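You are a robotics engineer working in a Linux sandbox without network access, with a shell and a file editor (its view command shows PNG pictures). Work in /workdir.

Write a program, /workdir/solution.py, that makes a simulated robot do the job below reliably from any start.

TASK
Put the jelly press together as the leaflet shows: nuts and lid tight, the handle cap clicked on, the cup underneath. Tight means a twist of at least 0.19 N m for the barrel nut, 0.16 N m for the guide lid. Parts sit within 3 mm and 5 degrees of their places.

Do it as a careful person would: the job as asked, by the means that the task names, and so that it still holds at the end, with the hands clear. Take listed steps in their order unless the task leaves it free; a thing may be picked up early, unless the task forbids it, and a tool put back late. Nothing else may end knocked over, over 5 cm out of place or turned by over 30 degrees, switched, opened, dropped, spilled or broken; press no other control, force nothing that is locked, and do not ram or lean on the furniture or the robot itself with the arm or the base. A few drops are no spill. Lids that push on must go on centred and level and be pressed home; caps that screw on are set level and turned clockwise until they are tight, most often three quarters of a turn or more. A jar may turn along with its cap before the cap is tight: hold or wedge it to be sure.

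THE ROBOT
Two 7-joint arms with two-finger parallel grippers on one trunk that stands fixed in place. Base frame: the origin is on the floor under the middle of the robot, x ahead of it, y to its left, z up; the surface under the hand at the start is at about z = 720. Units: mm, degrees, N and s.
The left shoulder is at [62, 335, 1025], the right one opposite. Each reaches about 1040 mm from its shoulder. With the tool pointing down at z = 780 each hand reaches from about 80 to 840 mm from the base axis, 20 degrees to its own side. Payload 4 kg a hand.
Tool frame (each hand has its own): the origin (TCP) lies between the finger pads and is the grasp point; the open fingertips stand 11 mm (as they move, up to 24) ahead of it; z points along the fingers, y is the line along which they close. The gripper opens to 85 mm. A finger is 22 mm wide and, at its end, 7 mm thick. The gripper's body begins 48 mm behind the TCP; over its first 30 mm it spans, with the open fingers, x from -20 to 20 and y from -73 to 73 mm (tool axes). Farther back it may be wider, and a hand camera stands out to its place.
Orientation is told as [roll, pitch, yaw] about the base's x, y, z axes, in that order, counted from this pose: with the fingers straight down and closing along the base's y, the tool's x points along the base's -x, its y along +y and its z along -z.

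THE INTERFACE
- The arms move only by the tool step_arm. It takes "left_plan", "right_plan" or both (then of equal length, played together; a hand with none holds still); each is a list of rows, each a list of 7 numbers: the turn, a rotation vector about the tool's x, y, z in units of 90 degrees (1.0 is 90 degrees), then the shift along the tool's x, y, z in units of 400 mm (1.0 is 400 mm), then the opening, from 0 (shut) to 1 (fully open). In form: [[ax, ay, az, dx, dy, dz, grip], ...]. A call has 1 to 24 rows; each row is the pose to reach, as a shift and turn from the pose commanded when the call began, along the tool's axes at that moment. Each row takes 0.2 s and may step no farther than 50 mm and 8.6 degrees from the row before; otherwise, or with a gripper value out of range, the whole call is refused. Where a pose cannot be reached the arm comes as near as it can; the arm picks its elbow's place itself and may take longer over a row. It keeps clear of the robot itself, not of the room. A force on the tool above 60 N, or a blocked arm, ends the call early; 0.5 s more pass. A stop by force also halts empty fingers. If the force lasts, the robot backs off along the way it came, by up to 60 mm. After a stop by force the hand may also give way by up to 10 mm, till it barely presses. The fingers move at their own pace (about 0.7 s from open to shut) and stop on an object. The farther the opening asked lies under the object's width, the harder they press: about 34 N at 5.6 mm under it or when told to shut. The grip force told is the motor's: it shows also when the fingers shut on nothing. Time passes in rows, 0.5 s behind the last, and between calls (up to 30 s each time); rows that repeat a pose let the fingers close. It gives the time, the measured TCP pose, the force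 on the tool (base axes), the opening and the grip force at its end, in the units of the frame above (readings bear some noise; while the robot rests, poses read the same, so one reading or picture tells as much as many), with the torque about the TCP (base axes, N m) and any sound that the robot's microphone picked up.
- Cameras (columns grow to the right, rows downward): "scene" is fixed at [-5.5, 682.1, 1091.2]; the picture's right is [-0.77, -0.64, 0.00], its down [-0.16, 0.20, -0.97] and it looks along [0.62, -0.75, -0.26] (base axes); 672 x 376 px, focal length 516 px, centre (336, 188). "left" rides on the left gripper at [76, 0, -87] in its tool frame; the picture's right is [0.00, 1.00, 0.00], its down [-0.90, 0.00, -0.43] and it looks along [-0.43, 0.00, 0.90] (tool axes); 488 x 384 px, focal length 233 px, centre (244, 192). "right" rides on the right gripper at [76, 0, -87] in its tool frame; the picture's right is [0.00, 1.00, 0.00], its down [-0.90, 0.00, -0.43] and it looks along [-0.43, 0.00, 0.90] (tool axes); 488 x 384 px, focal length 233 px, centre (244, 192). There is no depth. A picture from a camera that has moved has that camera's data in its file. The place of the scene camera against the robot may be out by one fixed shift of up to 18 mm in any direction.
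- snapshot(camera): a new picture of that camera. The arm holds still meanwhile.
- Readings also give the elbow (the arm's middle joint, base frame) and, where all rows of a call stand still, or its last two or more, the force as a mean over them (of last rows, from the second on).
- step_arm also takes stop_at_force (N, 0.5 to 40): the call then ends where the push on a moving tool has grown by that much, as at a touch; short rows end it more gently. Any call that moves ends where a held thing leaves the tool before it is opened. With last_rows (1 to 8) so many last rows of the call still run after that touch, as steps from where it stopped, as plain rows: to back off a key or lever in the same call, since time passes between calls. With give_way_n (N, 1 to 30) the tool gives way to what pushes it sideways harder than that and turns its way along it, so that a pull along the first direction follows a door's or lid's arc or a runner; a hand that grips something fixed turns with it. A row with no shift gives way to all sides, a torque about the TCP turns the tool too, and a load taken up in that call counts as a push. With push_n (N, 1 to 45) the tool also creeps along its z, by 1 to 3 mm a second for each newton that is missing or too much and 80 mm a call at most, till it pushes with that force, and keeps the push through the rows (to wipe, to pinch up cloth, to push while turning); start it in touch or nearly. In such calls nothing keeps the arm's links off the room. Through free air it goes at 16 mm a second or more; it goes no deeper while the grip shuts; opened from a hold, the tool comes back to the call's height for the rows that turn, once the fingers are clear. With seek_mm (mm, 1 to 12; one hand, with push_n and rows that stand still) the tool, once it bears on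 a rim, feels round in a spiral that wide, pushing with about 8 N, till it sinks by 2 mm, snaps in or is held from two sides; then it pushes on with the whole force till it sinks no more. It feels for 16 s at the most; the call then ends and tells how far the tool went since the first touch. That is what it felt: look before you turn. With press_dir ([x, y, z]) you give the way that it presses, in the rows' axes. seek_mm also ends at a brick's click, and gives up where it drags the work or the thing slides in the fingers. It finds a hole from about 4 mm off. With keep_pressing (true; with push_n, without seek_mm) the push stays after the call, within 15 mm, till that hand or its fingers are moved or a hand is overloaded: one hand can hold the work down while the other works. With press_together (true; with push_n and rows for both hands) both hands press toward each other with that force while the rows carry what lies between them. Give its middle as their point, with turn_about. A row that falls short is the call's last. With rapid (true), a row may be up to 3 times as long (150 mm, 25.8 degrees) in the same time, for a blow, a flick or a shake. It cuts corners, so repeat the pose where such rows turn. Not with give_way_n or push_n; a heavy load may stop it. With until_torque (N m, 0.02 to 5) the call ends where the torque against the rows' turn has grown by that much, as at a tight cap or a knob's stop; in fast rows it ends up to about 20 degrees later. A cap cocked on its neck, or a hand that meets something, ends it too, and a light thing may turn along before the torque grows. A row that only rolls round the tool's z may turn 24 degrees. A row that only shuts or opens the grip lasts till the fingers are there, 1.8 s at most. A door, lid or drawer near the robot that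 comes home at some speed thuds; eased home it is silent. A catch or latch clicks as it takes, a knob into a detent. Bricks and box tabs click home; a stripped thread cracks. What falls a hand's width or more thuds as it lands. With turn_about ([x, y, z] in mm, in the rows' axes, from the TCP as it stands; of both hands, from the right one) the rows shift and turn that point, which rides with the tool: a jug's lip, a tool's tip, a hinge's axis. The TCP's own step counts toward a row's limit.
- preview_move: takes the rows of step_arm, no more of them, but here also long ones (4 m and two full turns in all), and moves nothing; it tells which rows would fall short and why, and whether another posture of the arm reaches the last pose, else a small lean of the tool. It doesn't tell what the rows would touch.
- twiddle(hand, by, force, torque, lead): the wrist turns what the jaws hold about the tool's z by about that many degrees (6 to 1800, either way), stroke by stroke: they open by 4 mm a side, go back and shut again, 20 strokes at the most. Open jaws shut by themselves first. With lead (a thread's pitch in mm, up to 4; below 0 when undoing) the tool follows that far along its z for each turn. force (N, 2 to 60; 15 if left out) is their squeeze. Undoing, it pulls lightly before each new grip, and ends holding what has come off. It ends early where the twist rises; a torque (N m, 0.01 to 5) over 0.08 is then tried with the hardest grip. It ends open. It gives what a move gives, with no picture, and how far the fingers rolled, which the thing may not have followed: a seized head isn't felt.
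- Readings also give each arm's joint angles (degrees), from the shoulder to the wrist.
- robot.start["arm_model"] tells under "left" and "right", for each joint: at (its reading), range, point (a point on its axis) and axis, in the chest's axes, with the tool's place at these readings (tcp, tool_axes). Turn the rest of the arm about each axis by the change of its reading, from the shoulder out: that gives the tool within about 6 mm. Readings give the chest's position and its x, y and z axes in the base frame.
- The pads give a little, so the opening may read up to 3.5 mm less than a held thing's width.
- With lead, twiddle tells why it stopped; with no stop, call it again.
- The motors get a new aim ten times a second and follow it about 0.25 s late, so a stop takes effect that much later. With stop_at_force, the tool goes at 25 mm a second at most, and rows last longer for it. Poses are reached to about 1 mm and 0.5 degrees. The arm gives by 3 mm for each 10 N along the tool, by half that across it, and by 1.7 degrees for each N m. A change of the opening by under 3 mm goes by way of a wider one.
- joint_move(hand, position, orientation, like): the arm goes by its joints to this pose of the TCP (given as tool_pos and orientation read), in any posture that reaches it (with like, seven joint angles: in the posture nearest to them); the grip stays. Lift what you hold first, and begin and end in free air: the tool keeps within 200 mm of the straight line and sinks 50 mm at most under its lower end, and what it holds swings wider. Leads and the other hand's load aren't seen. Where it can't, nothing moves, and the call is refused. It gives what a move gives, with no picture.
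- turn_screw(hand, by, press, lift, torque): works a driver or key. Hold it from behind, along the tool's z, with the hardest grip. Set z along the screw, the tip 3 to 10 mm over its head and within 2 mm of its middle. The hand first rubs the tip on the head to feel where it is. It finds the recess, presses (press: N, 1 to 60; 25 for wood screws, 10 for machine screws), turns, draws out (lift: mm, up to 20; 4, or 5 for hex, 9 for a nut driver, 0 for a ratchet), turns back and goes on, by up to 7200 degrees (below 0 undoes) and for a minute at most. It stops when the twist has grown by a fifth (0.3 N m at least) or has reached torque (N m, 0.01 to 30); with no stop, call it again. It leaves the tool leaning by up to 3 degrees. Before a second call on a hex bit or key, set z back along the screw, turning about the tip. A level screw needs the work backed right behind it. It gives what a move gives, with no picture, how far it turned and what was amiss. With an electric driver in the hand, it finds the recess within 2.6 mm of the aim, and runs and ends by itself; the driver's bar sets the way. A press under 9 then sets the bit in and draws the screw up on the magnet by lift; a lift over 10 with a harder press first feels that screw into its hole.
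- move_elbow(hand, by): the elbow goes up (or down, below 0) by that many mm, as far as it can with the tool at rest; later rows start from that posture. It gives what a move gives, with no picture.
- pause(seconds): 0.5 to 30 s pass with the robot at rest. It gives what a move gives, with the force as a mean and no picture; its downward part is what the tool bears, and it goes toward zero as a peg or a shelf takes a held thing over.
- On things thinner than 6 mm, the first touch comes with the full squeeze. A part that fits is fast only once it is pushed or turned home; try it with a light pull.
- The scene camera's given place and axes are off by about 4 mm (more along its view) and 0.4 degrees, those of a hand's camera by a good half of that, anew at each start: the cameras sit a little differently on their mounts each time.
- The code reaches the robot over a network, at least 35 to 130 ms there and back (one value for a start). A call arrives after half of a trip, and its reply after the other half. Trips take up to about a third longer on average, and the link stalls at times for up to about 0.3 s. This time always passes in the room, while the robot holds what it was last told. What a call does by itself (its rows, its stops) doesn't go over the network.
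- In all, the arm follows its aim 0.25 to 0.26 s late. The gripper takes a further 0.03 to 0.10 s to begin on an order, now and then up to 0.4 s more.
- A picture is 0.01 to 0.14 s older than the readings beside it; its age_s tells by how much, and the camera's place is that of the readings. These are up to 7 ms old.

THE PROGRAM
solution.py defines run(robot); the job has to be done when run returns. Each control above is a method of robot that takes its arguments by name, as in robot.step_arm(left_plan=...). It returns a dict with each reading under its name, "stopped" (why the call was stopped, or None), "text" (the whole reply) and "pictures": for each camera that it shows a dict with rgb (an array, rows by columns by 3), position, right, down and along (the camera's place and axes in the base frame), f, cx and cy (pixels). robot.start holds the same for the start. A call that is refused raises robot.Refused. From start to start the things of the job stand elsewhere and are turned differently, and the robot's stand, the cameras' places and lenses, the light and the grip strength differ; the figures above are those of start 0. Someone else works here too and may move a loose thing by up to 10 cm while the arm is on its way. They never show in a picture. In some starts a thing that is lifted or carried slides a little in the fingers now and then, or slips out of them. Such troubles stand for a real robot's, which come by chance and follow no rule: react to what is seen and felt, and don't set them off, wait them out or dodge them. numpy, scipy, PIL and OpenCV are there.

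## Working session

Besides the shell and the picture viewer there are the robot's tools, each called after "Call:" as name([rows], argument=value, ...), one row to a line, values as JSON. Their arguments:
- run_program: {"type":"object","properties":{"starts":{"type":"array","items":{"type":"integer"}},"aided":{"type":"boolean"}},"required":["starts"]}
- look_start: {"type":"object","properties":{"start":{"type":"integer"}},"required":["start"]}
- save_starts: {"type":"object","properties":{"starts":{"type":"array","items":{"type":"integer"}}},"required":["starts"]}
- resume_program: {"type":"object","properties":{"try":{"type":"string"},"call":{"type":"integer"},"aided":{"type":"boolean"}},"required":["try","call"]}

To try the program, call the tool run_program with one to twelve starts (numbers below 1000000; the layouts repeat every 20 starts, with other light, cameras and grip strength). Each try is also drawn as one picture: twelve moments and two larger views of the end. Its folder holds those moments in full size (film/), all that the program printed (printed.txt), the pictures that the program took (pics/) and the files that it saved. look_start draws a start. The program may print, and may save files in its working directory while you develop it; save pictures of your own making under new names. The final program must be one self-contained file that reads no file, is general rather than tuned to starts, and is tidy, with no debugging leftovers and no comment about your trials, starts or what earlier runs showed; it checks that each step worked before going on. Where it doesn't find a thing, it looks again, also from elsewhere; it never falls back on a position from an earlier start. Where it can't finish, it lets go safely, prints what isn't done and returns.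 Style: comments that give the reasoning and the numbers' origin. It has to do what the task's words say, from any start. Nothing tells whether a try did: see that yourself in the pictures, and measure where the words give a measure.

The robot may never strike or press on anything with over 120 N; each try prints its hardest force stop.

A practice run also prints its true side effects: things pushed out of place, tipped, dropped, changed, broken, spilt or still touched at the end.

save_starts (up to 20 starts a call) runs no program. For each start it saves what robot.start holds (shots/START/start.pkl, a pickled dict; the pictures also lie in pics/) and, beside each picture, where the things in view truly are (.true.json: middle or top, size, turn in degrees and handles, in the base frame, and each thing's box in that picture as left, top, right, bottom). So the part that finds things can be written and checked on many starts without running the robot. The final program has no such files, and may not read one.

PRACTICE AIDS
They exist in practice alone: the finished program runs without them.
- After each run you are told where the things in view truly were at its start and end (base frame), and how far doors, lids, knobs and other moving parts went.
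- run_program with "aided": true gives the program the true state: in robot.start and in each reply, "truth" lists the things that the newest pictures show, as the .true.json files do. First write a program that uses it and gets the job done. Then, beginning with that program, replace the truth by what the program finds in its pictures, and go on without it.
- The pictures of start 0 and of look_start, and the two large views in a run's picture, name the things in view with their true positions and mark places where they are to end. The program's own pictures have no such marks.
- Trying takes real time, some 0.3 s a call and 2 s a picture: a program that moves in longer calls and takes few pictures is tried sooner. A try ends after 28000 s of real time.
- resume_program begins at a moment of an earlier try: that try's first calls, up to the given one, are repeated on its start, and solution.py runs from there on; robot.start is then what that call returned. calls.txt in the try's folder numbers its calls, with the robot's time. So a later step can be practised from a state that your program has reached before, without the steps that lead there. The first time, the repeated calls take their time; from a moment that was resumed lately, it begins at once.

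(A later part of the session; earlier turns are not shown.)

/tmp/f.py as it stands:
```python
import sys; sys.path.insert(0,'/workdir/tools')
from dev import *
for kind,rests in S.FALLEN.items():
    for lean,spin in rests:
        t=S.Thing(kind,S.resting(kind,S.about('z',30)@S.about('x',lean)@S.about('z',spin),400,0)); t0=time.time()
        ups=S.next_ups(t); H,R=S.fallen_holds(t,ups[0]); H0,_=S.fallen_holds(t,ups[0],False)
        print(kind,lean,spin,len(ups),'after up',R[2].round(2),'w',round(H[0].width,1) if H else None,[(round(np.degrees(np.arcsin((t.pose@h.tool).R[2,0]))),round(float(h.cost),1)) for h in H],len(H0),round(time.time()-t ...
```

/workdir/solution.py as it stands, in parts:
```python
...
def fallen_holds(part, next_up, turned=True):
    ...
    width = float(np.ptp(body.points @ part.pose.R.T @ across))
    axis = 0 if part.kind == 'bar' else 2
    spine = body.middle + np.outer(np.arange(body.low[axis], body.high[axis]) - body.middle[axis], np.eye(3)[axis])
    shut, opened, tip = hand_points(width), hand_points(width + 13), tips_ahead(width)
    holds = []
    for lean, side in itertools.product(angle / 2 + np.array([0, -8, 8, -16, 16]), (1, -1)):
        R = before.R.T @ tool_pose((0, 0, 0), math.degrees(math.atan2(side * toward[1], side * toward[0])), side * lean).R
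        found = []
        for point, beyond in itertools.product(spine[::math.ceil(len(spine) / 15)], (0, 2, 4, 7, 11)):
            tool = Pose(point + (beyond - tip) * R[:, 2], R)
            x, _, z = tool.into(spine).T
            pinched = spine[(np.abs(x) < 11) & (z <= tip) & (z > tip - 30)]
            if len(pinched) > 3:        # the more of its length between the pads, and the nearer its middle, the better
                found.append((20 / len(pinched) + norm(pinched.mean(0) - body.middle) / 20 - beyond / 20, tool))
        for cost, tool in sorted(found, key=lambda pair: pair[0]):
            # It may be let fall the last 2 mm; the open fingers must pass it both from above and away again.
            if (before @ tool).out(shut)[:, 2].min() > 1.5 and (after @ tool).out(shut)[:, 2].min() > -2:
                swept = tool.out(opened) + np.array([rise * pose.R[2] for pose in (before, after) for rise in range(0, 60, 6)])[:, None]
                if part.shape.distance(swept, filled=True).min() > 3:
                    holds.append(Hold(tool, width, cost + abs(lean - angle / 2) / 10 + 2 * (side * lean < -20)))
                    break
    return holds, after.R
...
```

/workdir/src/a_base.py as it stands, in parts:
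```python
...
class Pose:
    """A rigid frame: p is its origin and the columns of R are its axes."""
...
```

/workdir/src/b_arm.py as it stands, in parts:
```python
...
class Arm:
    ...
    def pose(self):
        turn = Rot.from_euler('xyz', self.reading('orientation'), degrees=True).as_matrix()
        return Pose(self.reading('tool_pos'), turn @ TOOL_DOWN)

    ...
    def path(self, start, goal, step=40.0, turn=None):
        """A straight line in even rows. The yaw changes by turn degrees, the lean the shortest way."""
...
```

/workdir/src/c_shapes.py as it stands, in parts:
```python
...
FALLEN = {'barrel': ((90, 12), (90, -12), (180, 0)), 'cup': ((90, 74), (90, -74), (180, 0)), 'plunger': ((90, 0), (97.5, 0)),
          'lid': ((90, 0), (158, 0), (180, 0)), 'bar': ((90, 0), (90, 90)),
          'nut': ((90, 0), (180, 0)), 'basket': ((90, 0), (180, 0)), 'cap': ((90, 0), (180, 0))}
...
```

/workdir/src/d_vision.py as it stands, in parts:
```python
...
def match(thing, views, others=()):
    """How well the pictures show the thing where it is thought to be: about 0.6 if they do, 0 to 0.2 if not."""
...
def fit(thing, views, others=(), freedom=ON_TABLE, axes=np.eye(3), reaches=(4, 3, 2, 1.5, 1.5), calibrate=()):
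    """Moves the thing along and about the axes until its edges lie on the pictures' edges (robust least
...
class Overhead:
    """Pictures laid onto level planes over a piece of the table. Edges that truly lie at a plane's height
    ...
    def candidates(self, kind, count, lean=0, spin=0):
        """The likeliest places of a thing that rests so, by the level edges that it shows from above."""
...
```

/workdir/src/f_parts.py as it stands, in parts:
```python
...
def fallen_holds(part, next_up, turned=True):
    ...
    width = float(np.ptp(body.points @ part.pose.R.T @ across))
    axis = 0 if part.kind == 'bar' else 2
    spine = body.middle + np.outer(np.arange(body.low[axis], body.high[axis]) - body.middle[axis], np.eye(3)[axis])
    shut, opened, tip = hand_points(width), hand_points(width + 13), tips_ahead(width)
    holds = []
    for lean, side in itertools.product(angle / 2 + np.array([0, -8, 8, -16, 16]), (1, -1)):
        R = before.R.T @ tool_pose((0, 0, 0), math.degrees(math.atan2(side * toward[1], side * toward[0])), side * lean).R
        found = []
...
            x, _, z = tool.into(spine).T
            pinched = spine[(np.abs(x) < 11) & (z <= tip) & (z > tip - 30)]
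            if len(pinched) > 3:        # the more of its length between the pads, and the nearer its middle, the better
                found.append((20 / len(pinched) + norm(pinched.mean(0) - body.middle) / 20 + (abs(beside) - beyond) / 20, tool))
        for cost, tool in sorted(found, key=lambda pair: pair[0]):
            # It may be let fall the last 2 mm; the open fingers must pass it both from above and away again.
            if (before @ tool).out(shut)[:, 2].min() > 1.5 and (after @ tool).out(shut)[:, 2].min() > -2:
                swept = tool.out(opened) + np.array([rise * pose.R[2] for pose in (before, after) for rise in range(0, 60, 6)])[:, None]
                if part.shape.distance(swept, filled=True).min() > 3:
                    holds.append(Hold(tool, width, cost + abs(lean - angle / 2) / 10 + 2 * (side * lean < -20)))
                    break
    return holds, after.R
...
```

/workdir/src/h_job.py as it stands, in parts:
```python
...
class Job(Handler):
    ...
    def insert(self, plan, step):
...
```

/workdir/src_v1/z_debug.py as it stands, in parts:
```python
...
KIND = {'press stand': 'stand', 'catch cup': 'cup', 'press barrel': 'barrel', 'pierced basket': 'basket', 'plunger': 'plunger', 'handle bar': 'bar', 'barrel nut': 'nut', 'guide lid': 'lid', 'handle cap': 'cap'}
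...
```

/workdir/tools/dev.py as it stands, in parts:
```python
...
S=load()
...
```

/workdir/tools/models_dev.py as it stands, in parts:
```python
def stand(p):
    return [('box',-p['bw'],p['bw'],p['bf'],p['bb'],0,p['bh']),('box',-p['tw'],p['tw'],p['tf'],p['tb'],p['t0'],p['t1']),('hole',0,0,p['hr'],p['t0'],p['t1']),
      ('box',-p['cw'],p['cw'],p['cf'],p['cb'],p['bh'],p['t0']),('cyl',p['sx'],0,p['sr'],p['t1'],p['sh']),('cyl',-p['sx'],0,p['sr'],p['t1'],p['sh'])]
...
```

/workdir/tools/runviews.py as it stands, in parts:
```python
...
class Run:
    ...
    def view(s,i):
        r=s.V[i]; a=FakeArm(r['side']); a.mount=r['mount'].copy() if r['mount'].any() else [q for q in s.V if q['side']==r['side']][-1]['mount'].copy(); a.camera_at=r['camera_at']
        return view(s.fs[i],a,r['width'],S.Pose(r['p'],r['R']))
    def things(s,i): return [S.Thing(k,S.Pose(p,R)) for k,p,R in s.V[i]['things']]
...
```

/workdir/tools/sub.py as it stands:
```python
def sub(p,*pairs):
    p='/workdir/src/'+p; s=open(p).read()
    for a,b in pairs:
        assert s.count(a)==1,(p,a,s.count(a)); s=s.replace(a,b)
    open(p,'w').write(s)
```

```bash
cd /workdir && python3 - <<'EOF'
import sys; sys.path.insert(0,'tools')
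from sub import sub
sub('f_parts.py',
("""        for point, beyond in itertools.product(spine[::math.ceil(len(spine) / 15)], (0, 2, 4, 7, 11)):
            tool = Pose(point + (beyond - tip) * R[:, 2], R)
""","""        for point, beyond, beside in itertools.product(spine[::math.ceil(len(spine) / 15)], (0, 2, 4, 7, 11), (0, 5, -5)):
            tool = Pose(point + R @ (beside, 0, beyond - tip), R)
"""),
("- beyond / 20, tool))","+ (abs(beside) - beyond) / 20, tool))"))
EOF
sed -i 's/round(h.cost,1)/round(float(h.cost),1)/' /tmp/f.py; python3 /tmp/f.py
cat > /tmp/det2.py <<'EOF'
import sys; sys.path.insert(0,'/workdir/tools')
from runviews import *
for d,kind,idx,half in (('018_start28','bar',range(41,44),170),('018_start34','barrel',range(19,31),380)):
    R=Run(d); t0=time.time(); V=[R.view(i) for i in idx]; T=R.things(idx[-1]); stand=T[0]
    c=[t for t in R.V[idx[0]]['truth'] if KIND.get(t['name'])==kind][0]['centre']
    ov=S.Overhead(V,720,np.array(c)+[30,20,0] if half<200 else stand.pose.p,half,behind=[stand])
    for rest in ((0,0),)+S.FALLEN[kind]:
        out=[]
        for t in ov.candidates(kind,3,*rest):
            S.fit(t,V,[stand],reaches=(4,2.5,1.5)); out.append((round(S.match(t,V,T),2),(t.middle-c).round().tolist(),round(t.pose.yaw), t.pose.R[:,2].round(1).tolist()))
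        print(d,rest,out,round(time.time()-t0))
EOF
python3 /tmp/det2.py
```

```text
barrel 90 12 1 after up [0. 0. 1.] w 48.8 [(45, 1.0), (-45, 3.0), (37, 1.9), (-37, 3.9), (53, 1.9), (-53, 4.8), (29, 2.8), (-29, 4.8), (61, 2.8)] 10 2.0
barrel 90 -12 1 after up [-0.  0.  1.] w 48.8 [(45, 1.0), (-45, 3.0), (37, 1.9), (-37, 3.9), (53, 1.9), (-53, 4.8), (29, 2.8), (-29, 4.8), (61, 2.8)] 10 2.0
barrel 180 0 2 after up [-0.  1.  0.] w 48.8 [(45, 1.2), (-45, 3.2), (37, 2.4), (-37, 4.1), (53, 2.1), (-53, 4.1), (-29, 5.0), (61, 3.0), (-61, 5.0)] 10 2.8
cup 90 74 1 after up [0. 0. 1.] w 56.8 [(45, 2.5), (-45, 4.5), (37, 2.9), (-37, 4.9), (53, 3.4), (-53, 5.4), (29, 4.8), (-29, 5.9), (61, 4.4)] 10 1.6
cup 90 -74 1 after up [-0.  0.  1.] w 56.8 [(45, 2.5), (-45, 4.5), (37, 2.9), (-37, 4.9), (53, 3.4), (-53, 5.4), (29, 4.8), (-29, 5.9), (61, 4.4)] 10 1.6
cup 180 0 2 after up [ 1.  0. -0.] w 56.8 [(45, 0.7), (-45, 2.7), (37, 1.6), (-37, 3.6), (53, 1.6), (-53, 3.6), (-29, 4.4), (61, 2.4), (-61, 8.7)] 10 0.5
plunger 90 0 1 after up [-0.  0.  1.] w 36.5 [(45, 0.9), (-45, 2.9), (-37, 3.7), (53, 1.7), (-29, 4.5)] 10 0.3
plunger 97.5 0 1 after up [-0.  0.  1.] w 36.5 [(49, 1.4), (-49, 3.1), (-41, 3.7), (57, 1.7), (-33, 4.5), (65, 3.1)] 10 0.2
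lid 90 0 1 after up [-0.  0.  1.] w 57.7 [(45, 0.3), (-45, 2.3), (37, 3.2), (-37, 3.1), (53, 1.1), (-53, 3.4), (-29, 4.0), (61, 2.0)] 10 0.1
lid 158 0 1 after up [-0.  1.  0.] w 57.7 [(34, 0.3), (-34, 2.3), (26, 1.1), (-26, 3.1), (42, 1.1), (-42, 3.1), (18, 1.9), (-18, 1.9), (50, 1.9), (-50, 4.2)] 10 0.1
lid 180 0 8 after up [ 1.  0. -0.] w 57.7 [(45, 0.3), (-45, 2.3), (37, 1.1), (-37, 3.1), (53, 1.1), (-53, 4.1), (-29, 3.9), (61, 1.9)] 10 0.1
bar 90 0 2 after up [1. 0. 0.] w 13.3 [(45, 1.5), (-45, 3.5), (37, 2.3), (-37, 4.3), (53, 2.2), (29, 2.7), (-29, 4.7), (61, 2.9)] 10 0.1
bar 90 90 2 after up [0. 0. 1.] w 18.0 [(45, 1.3), (-45, 3.3), (-37, 3.9), (53, 2.0), (-53, 4.0), (-29, 4.5), (61, 2.4), (-61, 4.6)] 10 0.1
nut 90 0 1 after up [-0.  0.  1.] w 24.3 [(45, 1.8), (-45, 3.8), (-37, 4.6), (53, 2.7), (-29, 5.4), (61, 3.5)] 10 0.1
nut 180 0 8 after up [ 1.  0. -0.] w 24.3 [(45, 3.0), (-45, 5.0), (-37, 7.1), (53, 3.4), (-29, 7.3), (61, 4.2)] 10 0.1
basket 90 0 1 after up [-0.  0.  1.] w 42.1 [(45, 0.2), (-45, 2.2), (37, 1.1), (-37, 3.1), (53, 0.9), (-53, 4.6), (29, 2.4), (-29, 3.9), (61, 1.7)] 10 0.1
basket 180 0 8 after up [ 1.  0. -0.] w 42.1 [(45, 0.2), (-45, 2.2), (37, 1.7), (-37, 2.9), (53, 1.1), (-53, 3.1), (-29, 3.8), (61, 1.9), (-61, 4.7)] 10 0.1
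cap 90 0 1 after up [-0.  0.  1.] w 19.4 [(45, 3.5), (-45, 5.5), (-37, 7.0), (53, 4.3), (-29, 6.1), (61, 4.6)] 10 0.1
cap 180 0 8 after up [ 1.  0. -0.] w 19.4 [(45, 2.3), (-45, 4.3), (-37, 4.9), (53, 2.8), (-29, 5.7), (61, 2.9)] 10 0.1
018_start28 (0, 0) [(0.44, [-2.0, -0.0, -2.0], 83, [0.0, 0.0, 1.0]), (0.4, [-2.0, -12.0, -2.0], 84, [0.0, 0.0, 1.0]), (0.37, [2.0, 10.0, -2.0], 78, [0.0, 0.0, 1.0])] 0
018_start28 (90, 0) [(0.66, [-1.0, -0.0, 0.0], 82, [1.0, -0.1, 0.0]), (0.38, [13.0, -2.0, 0.0], 81, [1.0, -0.1, 0.0]), (0.54, [-2.0, -12.0, 0.0], 81, [1.0, -0.1, 0.0])] 1
018_start28 (90, 90) [(0.05, [15.0, 15.0, 36.0], 170, [1.0, -0.2, 0.0]), (0.22, [-15.0, -62.0, 36.0], 151, [0.9, -0.5, 0.0]), (0.05, [16.0, -3.0, 36.0], 158, [0.9, -0.4, 0.0])] 2
018_start34 (0, 0) [(0.23, [-123.0, -43.0, 5.0], 36, [0.0, 0.0, 1.0]), (0.16, [-314.0, -477.0, 5.0], 90, [0.0, 0.0, 1.0]), (0.2, [-67.0, -372.0, 5.0], 12, [0.0, 0.0, 1.0])] 3
018_start34 (90, 12) [(0.4, [0.0, -2.0, -1.0], 79, [-0.2, -1.0, 0.0]), (0.16, [-112.0, 81.0, -1.0], -95, [0.1, 1.0, 0.0]), (0.14, [148.0, -356.0, -1.0], 66, [-0.4, -0.9, 0.0])] 27
018_start34 (90, -12) [(0.44, [0.0, -0.0, -1.0], 80, [0.2, 1.0, 0.0]), (0.14, [181.0, -196.0, -1.0], -174, [-1.0, -0.1, 0.0]), (0.25, [58.0, -184.0, -1.0], 13, [1.0, 0.2, 0.0])] 49
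018_start34 (180, 0) [(0.14, [243.0, -402.0, 5.0], -19, [0.0, 0.0, -1.0]), (0.09, [179.0, -267.0, 5.0], -84, [0.0, 0.0, -1.0]), (0.21, [-313.0, -476.0, 5.0], -90, [0.0, 0.0, -1.0])] 51
```

```bash
cd /workdir && ls && wc -l src/*.py && cat build.py && cat src/a_base.py src/b_arm.py
```

```text
build.py
old
pics
runs
shots
solution.py
src
src_v1
start0
tools
view
   85 src/a_base.py
  218 src/b_arm.py
  167 src/c_shapes.py
  198 src/d_vision.py
  103 src/e_room.py
  139 src/f_parts.py
  174 src/g_scene.py
  461 src/h_job.py
   12 src/x_hand.py
   35 src/x_survey.py
   30 src/z_debug.py
 1622 total
import glob, sys, re
final = 'final' in sys.argv
extra = [a for a in sys.argv[1:] if a.endswith('.py')]
files = sorted(f for f in glob.glob('/workdir/src/*.py') if f.split('/')[-1][0] in 'abcdefghij')
if not final: files += ['/workdir/src/z_debug.py'] + extra
src = ''.join(open(f).read() for f in files)
if final: src = ''.join(l for l in src.splitlines(True) if not l.rstrip().endswith('#D'))
compile(src, 'solution.py', 'exec')
open('/workdir/solution.py', 'w').write(src); print(len(src.splitlines()), 'lines')
import itertools
import math
from dataclasses import dataclass

import cv2
import numpy as np
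from scipy.spatial.transform import Rotation as Rot

UP = np.array([0.0, 0.0, 1.0])
TOOL_DOWN = np.diag([-1.0, 1.0, -1.0])      # the tool's axes at orientation [0, 0, 0]
CAMERA_AT = np.array([76.0, 0.0, -87.0])    # the hand camera, in the tool frame
TABLE_Z = 720.0                             # as the task gives it; refined on the stand
WRIST_BACK = 309.5                          # wrist centre behind the TCP (arm model)
UPPER_ARM, FOREARM = 421.0, 314.5
REACH = (270.0, 728.0)                      # shoulder to wrist: 245 folded, 735 stretched
FULL_OPEN = 85.0


class Trouble(Exception):
    """A step did not work; the message says what was seen or felt."""


def wrap(angle):
    return (angle + 180.0) % 360.0 - 180.0


def about(axis, degrees):
    return Rot.from_euler(axis, degrees, degrees=True).as_matrix()


def norm(v):
    return float(np.linalg.norm(v))


def unit(v):
    return v / norm(v)


class Pose:
    """A rigid frame: p is its origin and the columns of R are its axes."""

    def __init__(self, p=(0, 0, 0), R=np.eye(3)):
        self.p, self.R = np.array(p, float), np.array(R, float)

    def __matmul__(self, other):
        return Pose(self.out(other.p), self.R @ other.R)

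    def inv(self):
        return Pose(-self.p @ self.R, self.R.T)

    def out(self, points):
        return np.asarray(points) @ self.R.T + self.p

    def into(self, points):
        return (np.asarray(points) - self.p) @ self.R

    def shifted(self, d):
        return Pose(self.p + d, self.R)

    def raised(self, dz):
        return self.shifted(dz * UP)

    def at_height(self, z):
        return self.raised(z - self.p[2])

    def angle_to(self, other):
        return math.degrees(Rot.from_matrix(self.R.T @ other.R).magnitude())

    @property
    def yaw(self):
        return math.degrees(math.atan2(-self.R[0, 1], self.R[1, 1]))


def upright(x, y, z, yaw=0.0):
    return Pose((x, y, z), about('z', yaw))


def tool_pose(p, yaw, pitch=0.0):
    """The tool pointing down; a pitch above 0 leans the wrist away from the camera's side."""
    return Pose(p, about('z', yaw) @ about('y', pitch) @ TOOL_DOWN)


def blend(a, b, t):
    turn = Rot.from_matrix(a.R.T @ b.R).as_rotvec()
    return Pose(a.p + t * (b.p - a.p), a.R @ Rot.from_rotvec(t * turn).as_matrix())


# ---------------------------------------------------------------- the arms

class Link:
    """The robot's calls, and the readings that came back last."""

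    def __init__(self, robot):
        self.robot, self.last, self.heard = robot, robot.start, ''

    def call(self, name, **arguments):
        try:
            reply = getattr(self.robot, name)(**arguments)
        except self.robot.Refused as refusal:
            raise Trouble(f'{name} was refused: {refusal}') from None
        if 'left_tool_pos' in reply:
            self.last = reply
        self.heard += ' ' + str(reply.get('heard') or '')
        if reply.get('heard'): note('  HEARD', reply['heard'])  #D
        return reply


class Arm:
    def __init__(self, link, side):
        self.link, self.side = link, side
        self.sign = 1 if side == 'left' else -1
        start = link.robot.start
        chest = Pose(start['chest position'], np.array(start['chest axes']).T)
        self.shoulder = chest.out(start['arm_model'][side]['point'][1])
        self.opening = min(FULL_OPEN, self.width)
        self.aim = self.pose            # where the controller is believed to aim: rows count from it
        self.camera_at = self.pose.into(start['pictures'][side]['position'])
        self.mount = np.zeros(6)        # the camera's error on its mount (mm, degrees)

    def reading(self, name):
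        return np.array(self.link.last[f'{self.side}_{name}'], float)

    @property
    def pose(self):
        turn = Rot.from_euler('xyz', self.reading('orientation'), degrees=True).as_matrix()
        return Pose(self.reading('tool_pos'), turn @ TOOL_DOWN)

    @property
    def width(self):
        return float(self.reading('gripper_width'))

    def wrist(self, pose):
        return pose.p - WRIST_BACK * pose.R[:, 2] - self.shoulder

    def stretch(self, pose):
        return norm(self.wrist(pose))

    def bearing(self, pose):
        x, y, _ = self.wrist(pose)
        return math.degrees(math.atan2(y, x))

    def roll_at(self, pose):
        """How far the last joint is turned clockwise with the elbow up: its ends lie where the yaw is the arm's bearing."""
        return wrap(self.bearing(pose) + 180.0 - pose.yaw)

    @property
    def roll(self):
        return self.sign * self.reading('joint angles')[6]

    @property
    def twisted(self):
        """Whether the shoulder or the wrist has flipped over, so that a joint there works near its end."""
        joints = self.reading('joint angles')
        return min(joints[1], joints[5]) < 0 or max(abs(joints[0]), abs(joints[4])) > 120

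    def reaches(self, pose):
        return REACH[0] < self.stretch(pose) < REACH[1]

    def strain(self, pose):
        """Grows toward the end of the reach and of the roll, and where the wrist would have to bend backward."""
        x, y, z = self.wrist(pose)
        stretch, level = math.hypot(x, y, z), math.hypot(x, y)
        forearm = math.asin(z / stretch) - math.acos((stretch ** 2 + FOREARM ** 2 - UPPER_ARM ** 2) / (2 * stretch * FOREARM))
        bend = math.sin(forearm) * (x * pose.R[0, 2] + y * pose.R[1, 2]) / level - math.cos(forearm) * pose.R[2, 2]
        return max(0, stretch - 660) / 30 + max(0, abs(self.roll_at(pose)) - 135) / 20 + max(0, 0.3 - bend) * 8

    def within_reach(self, pose, reach=REACH[1] - 8):
        """The pose, drawn level toward the shoulder as far as is needed."""
        wrist = self.wrist(pose)
        room = math.sqrt(max(reach ** 2 - wrist[2] ** 2, 1))
        return pose.shifted(min(0, room / norm(wrist[:2]) - 1) * wrist * [1, 1, 0])

    def rows(self, poses, opening):
        rows, turn = [], np.zeros(3)
        for pose in poses:
            step = self.aim.inv() @ pose
            short = Rot.from_matrix(step.R).as_rotvec(degrees=True)
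            turn = min(short, short * (1 - 360 / max(norm(short), 1e-6)), key=lambda way_round: norm(way_round - turn))
            rows.append([float(v) for v in (*turn / 90.0, *step.p / 400.0, opening / FULL_OPEN)])
        return rows

    def follow_up(self, target, reply):
        """After a call the aim is its last row, unless a stop or a short row reset it to the tool."""
        here = self.pose
        lost = reply['stopped'] or norm(here.p - target.p) > 3.0 or here.angle_to(target) > 1.5
        self.aim = here if lost else blend(target, here, 0.3)

    def play(self, poses, opening=None, **options):
        """Goes through the poses, a row each; returns why it stopped early, or None."""
        self.opening = self.opening if opening is None else opening
        poses, again = list(poses), False
        while poses:
            chunk, at = [], self.aim
            while poses and len(chunk) < 24:
                rows = math.ceil(max(norm(poses[0].p - at.p) / 48, at.angle_to(poses[0]) / 8.4))     # the limits of a row
                at = poses.pop(0) if rows <= 1 else blend(at, poses[0], 1 / rows)
                chunk.append(at)
            reply = self.link.call('step_arm', **{self.side + '_plan': self.rows(chunk, self.opening)}, **options)
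            self.follow_up(at, reply)
            if reply['stopped']:
                return reply['stopped']
            if norm(self.pose.p - at.p) > 7 or self.pose.angle_to(at) > 4:
                note('SHORT', self.pose.p, at.p.round(), round(self.pose.angle_to(at)), self.reading('joint angles'), [l for l in reply['text'].splitlines() if 'reach' in l])  #D
                if again:
                    return 'the arm fell short'
                poses, again = [at] + poses, True       # the aim may only have been off, as after a push
        return None

    def path(self, start, goal, step=40.0, turn=None):
        """A straight line in even rows. The yaw changes by turn degrees, the lean the shortest way."""
        turn = wrap(goal.yaw - start.yaw) if turn is None else turn
        level = Pose(goal.p, about('z', -turn) @ goal.R)
        count = max(1, math.ceil(norm(goal.p - start.p) / step), math.ceil(math.hypot(turn, start.angle_to(level)) / 7.5))
        poses = []
        for t in np.arange(1, count + 1) / count:
            pose = blend(start, level, t)
            poses.append(Pose(pose.p, about('z', t * turn) @ pose.R))
        return poses

    def route(self, start, goal, body, heights, floor, low=False):
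        """A way from above start to above goal on which the body passes everything by 18 mm and keeps floor
        mm off the table. It rises and sinks once; with low it keeps as near the table as that allows."""
        roll = self.roll_at(start)
        if start is self.aim:
            roll = self.roll + wrap(roll - self.roll)
        turn = wrap(self.bearing(goal) - self.bearing(start)) + roll - self.roll_at(goal)
        line = [start] + self.path(start, goal, 20.0, turn)
        if low:
            line[1:-1] = [pose.at_height(TABLE_Z) for pose in line[1:-1]]
        rows_apart = np.abs(np.subtract.outer(np.arange(len(line)), np.arange(len(line))))
        for early in (0, 1):        # in the end it rises a row early, as the arm cuts corners
            under = np.array([pose.out(body)[:, 2].min() for pose in line])
            lift = np.maximum(heights.lift_needed(line, body, 18), TABLE_Z + floor - under)
            z = np.array([pose.p[2] for pose in line]) + np.maximum(lift, 0)
            z = np.minimum(np.maximum.accumulate(z), np.maximum.accumulate(z[::-1])[::-1])
            z = (z - 25.0 * np.maximum(rows_apart - early, 0)).max(1)
            line = [pose.at_height(height) for pose, height in zip(line, z)]
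            line[1:-1] = map(self.within_reach, line[1:-1])
        return line

    def previews(self, *legs):
        """Whether the robot itself finds the legs in reach, one after the other."""
        count = 24 // len(legs)
        poses = [leg[i] for leg in legs for i in np.unique(np.linspace(0, len(leg) - 1, count).round().astype(int))]
        try:
            reply = self.link.call('preview_move', **{self.side + '_plan': self.rows(poses, self.opening)})
        except Trouble as refusal:
            note('preview refused', refusal)  #D
            return False
        if 'fall short' in reply['text']: note('preview', re.sub(r'(, \d+)+ ', ' ', reply['text'])[:130])  #D
        return 'fall short' not in reply['text']

    def move(self, goal, step=40.0, opening=None, **options):
        return self.play(self.path(self.aim, goal, step), opening, **options)

    def follow(self, route, opening=None):
        """Rises to a route's start, straight up as far as the arm stretches, and goes along it."""
        rise = [self.within_reach(pose, REACH[1] + 5) for pose in self.path(self.aim, route[0], 22)]
        return self.play(rise) or self.play(route[1:], opening)

    def untwist(self, goal):
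        """Goes to a pose high in free air by the joints, into the posture with the elbow up and ahead."""
        like = [-self.sign * self.bearing(goal), 15, 0, 85, 0, 80, self.sign * self.roll_at(goal)]
        self.link.call('joint_move', hand=self.side, position=goal.p.tolist(), like=like,
                       orientation=Rot.from_matrix(goal.R @ TOOL_DOWN).as_euler('xyz', degrees=True).tolist())
        self.aim = self.pose
        note('untwisted', self.side, self.pose.p, self.reading('joint angles'))  #D

    def settle(self, goal):
        """Works off what is left of the pose error, at half gain since the joints stick a little."""
        for _ in range(4):
            here = self.pose
            if norm((goal.p - here.p)[:2]) < 0.4 and here.angle_to(goal) < 0.5:
                return
            half = blend(here, goal, 0.5)
            self.move(Pose(self.aim.p + half.p - here.p, half.R @ here.R.T @ self.aim.R))

    def grip(self, opening):
        self.play([self.aim], opening)

    def spin(self, degrees, pitch, **options):
        """Rolls the tool clockwise along a thread; rows that only roll may turn 24 degrees."""
        count = math.ceil(abs(degrees) / 23.5)
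        poses = [self.aim @ upright(0, 0, pitch * turn / 360, turn) for turn in np.linspace(0, degrees, count + 1)[1:]]
        rows = [[0, 0, turn / 90, 0, 0, pitch * turn / 360 / 400, self.opening / FULL_OPEN]
                for turn in np.linspace(0, degrees, count + 1)[1:].tolist()]
        reply = self.link.call('step_arm', **{self.side + '_plan': rows}, **options)
        self.follow_up(poses[-1], reply)
        return reply['stopped']

    def twiddle(self, degrees, pitch, **options):
        reply = self.link.call('twiddle', hand=self.side, by=float(degrees), lead=pitch, **options)
        self.aim, self.opening = self.pose, self.width
        note('  twiddle', reply['stopped'], reply.get('fingers rolled'), reply.get('heard'))  #D
        return reply['stopped'] or ''

    def press(self, force, **options):
        """Creeps straight down until it pushes with the force."""
        reply = self.link.call('step_arm', **{self.side + '_plan': self.rows([self.aim] * 10, self.opening)},
                               push_n=force, press_dir=(-UP @ self.aim.R).tolist(), **options)
        self.aim = self.pose
        note('press', force, options, self.reading('wrist_force'), reply['stopped'], {k: v for k, v in reply.items() if not k.startswith(('left', 'right', 'chest', 'text', 'pictures', 'truth'))})  #D
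        return reply['stopped']
```

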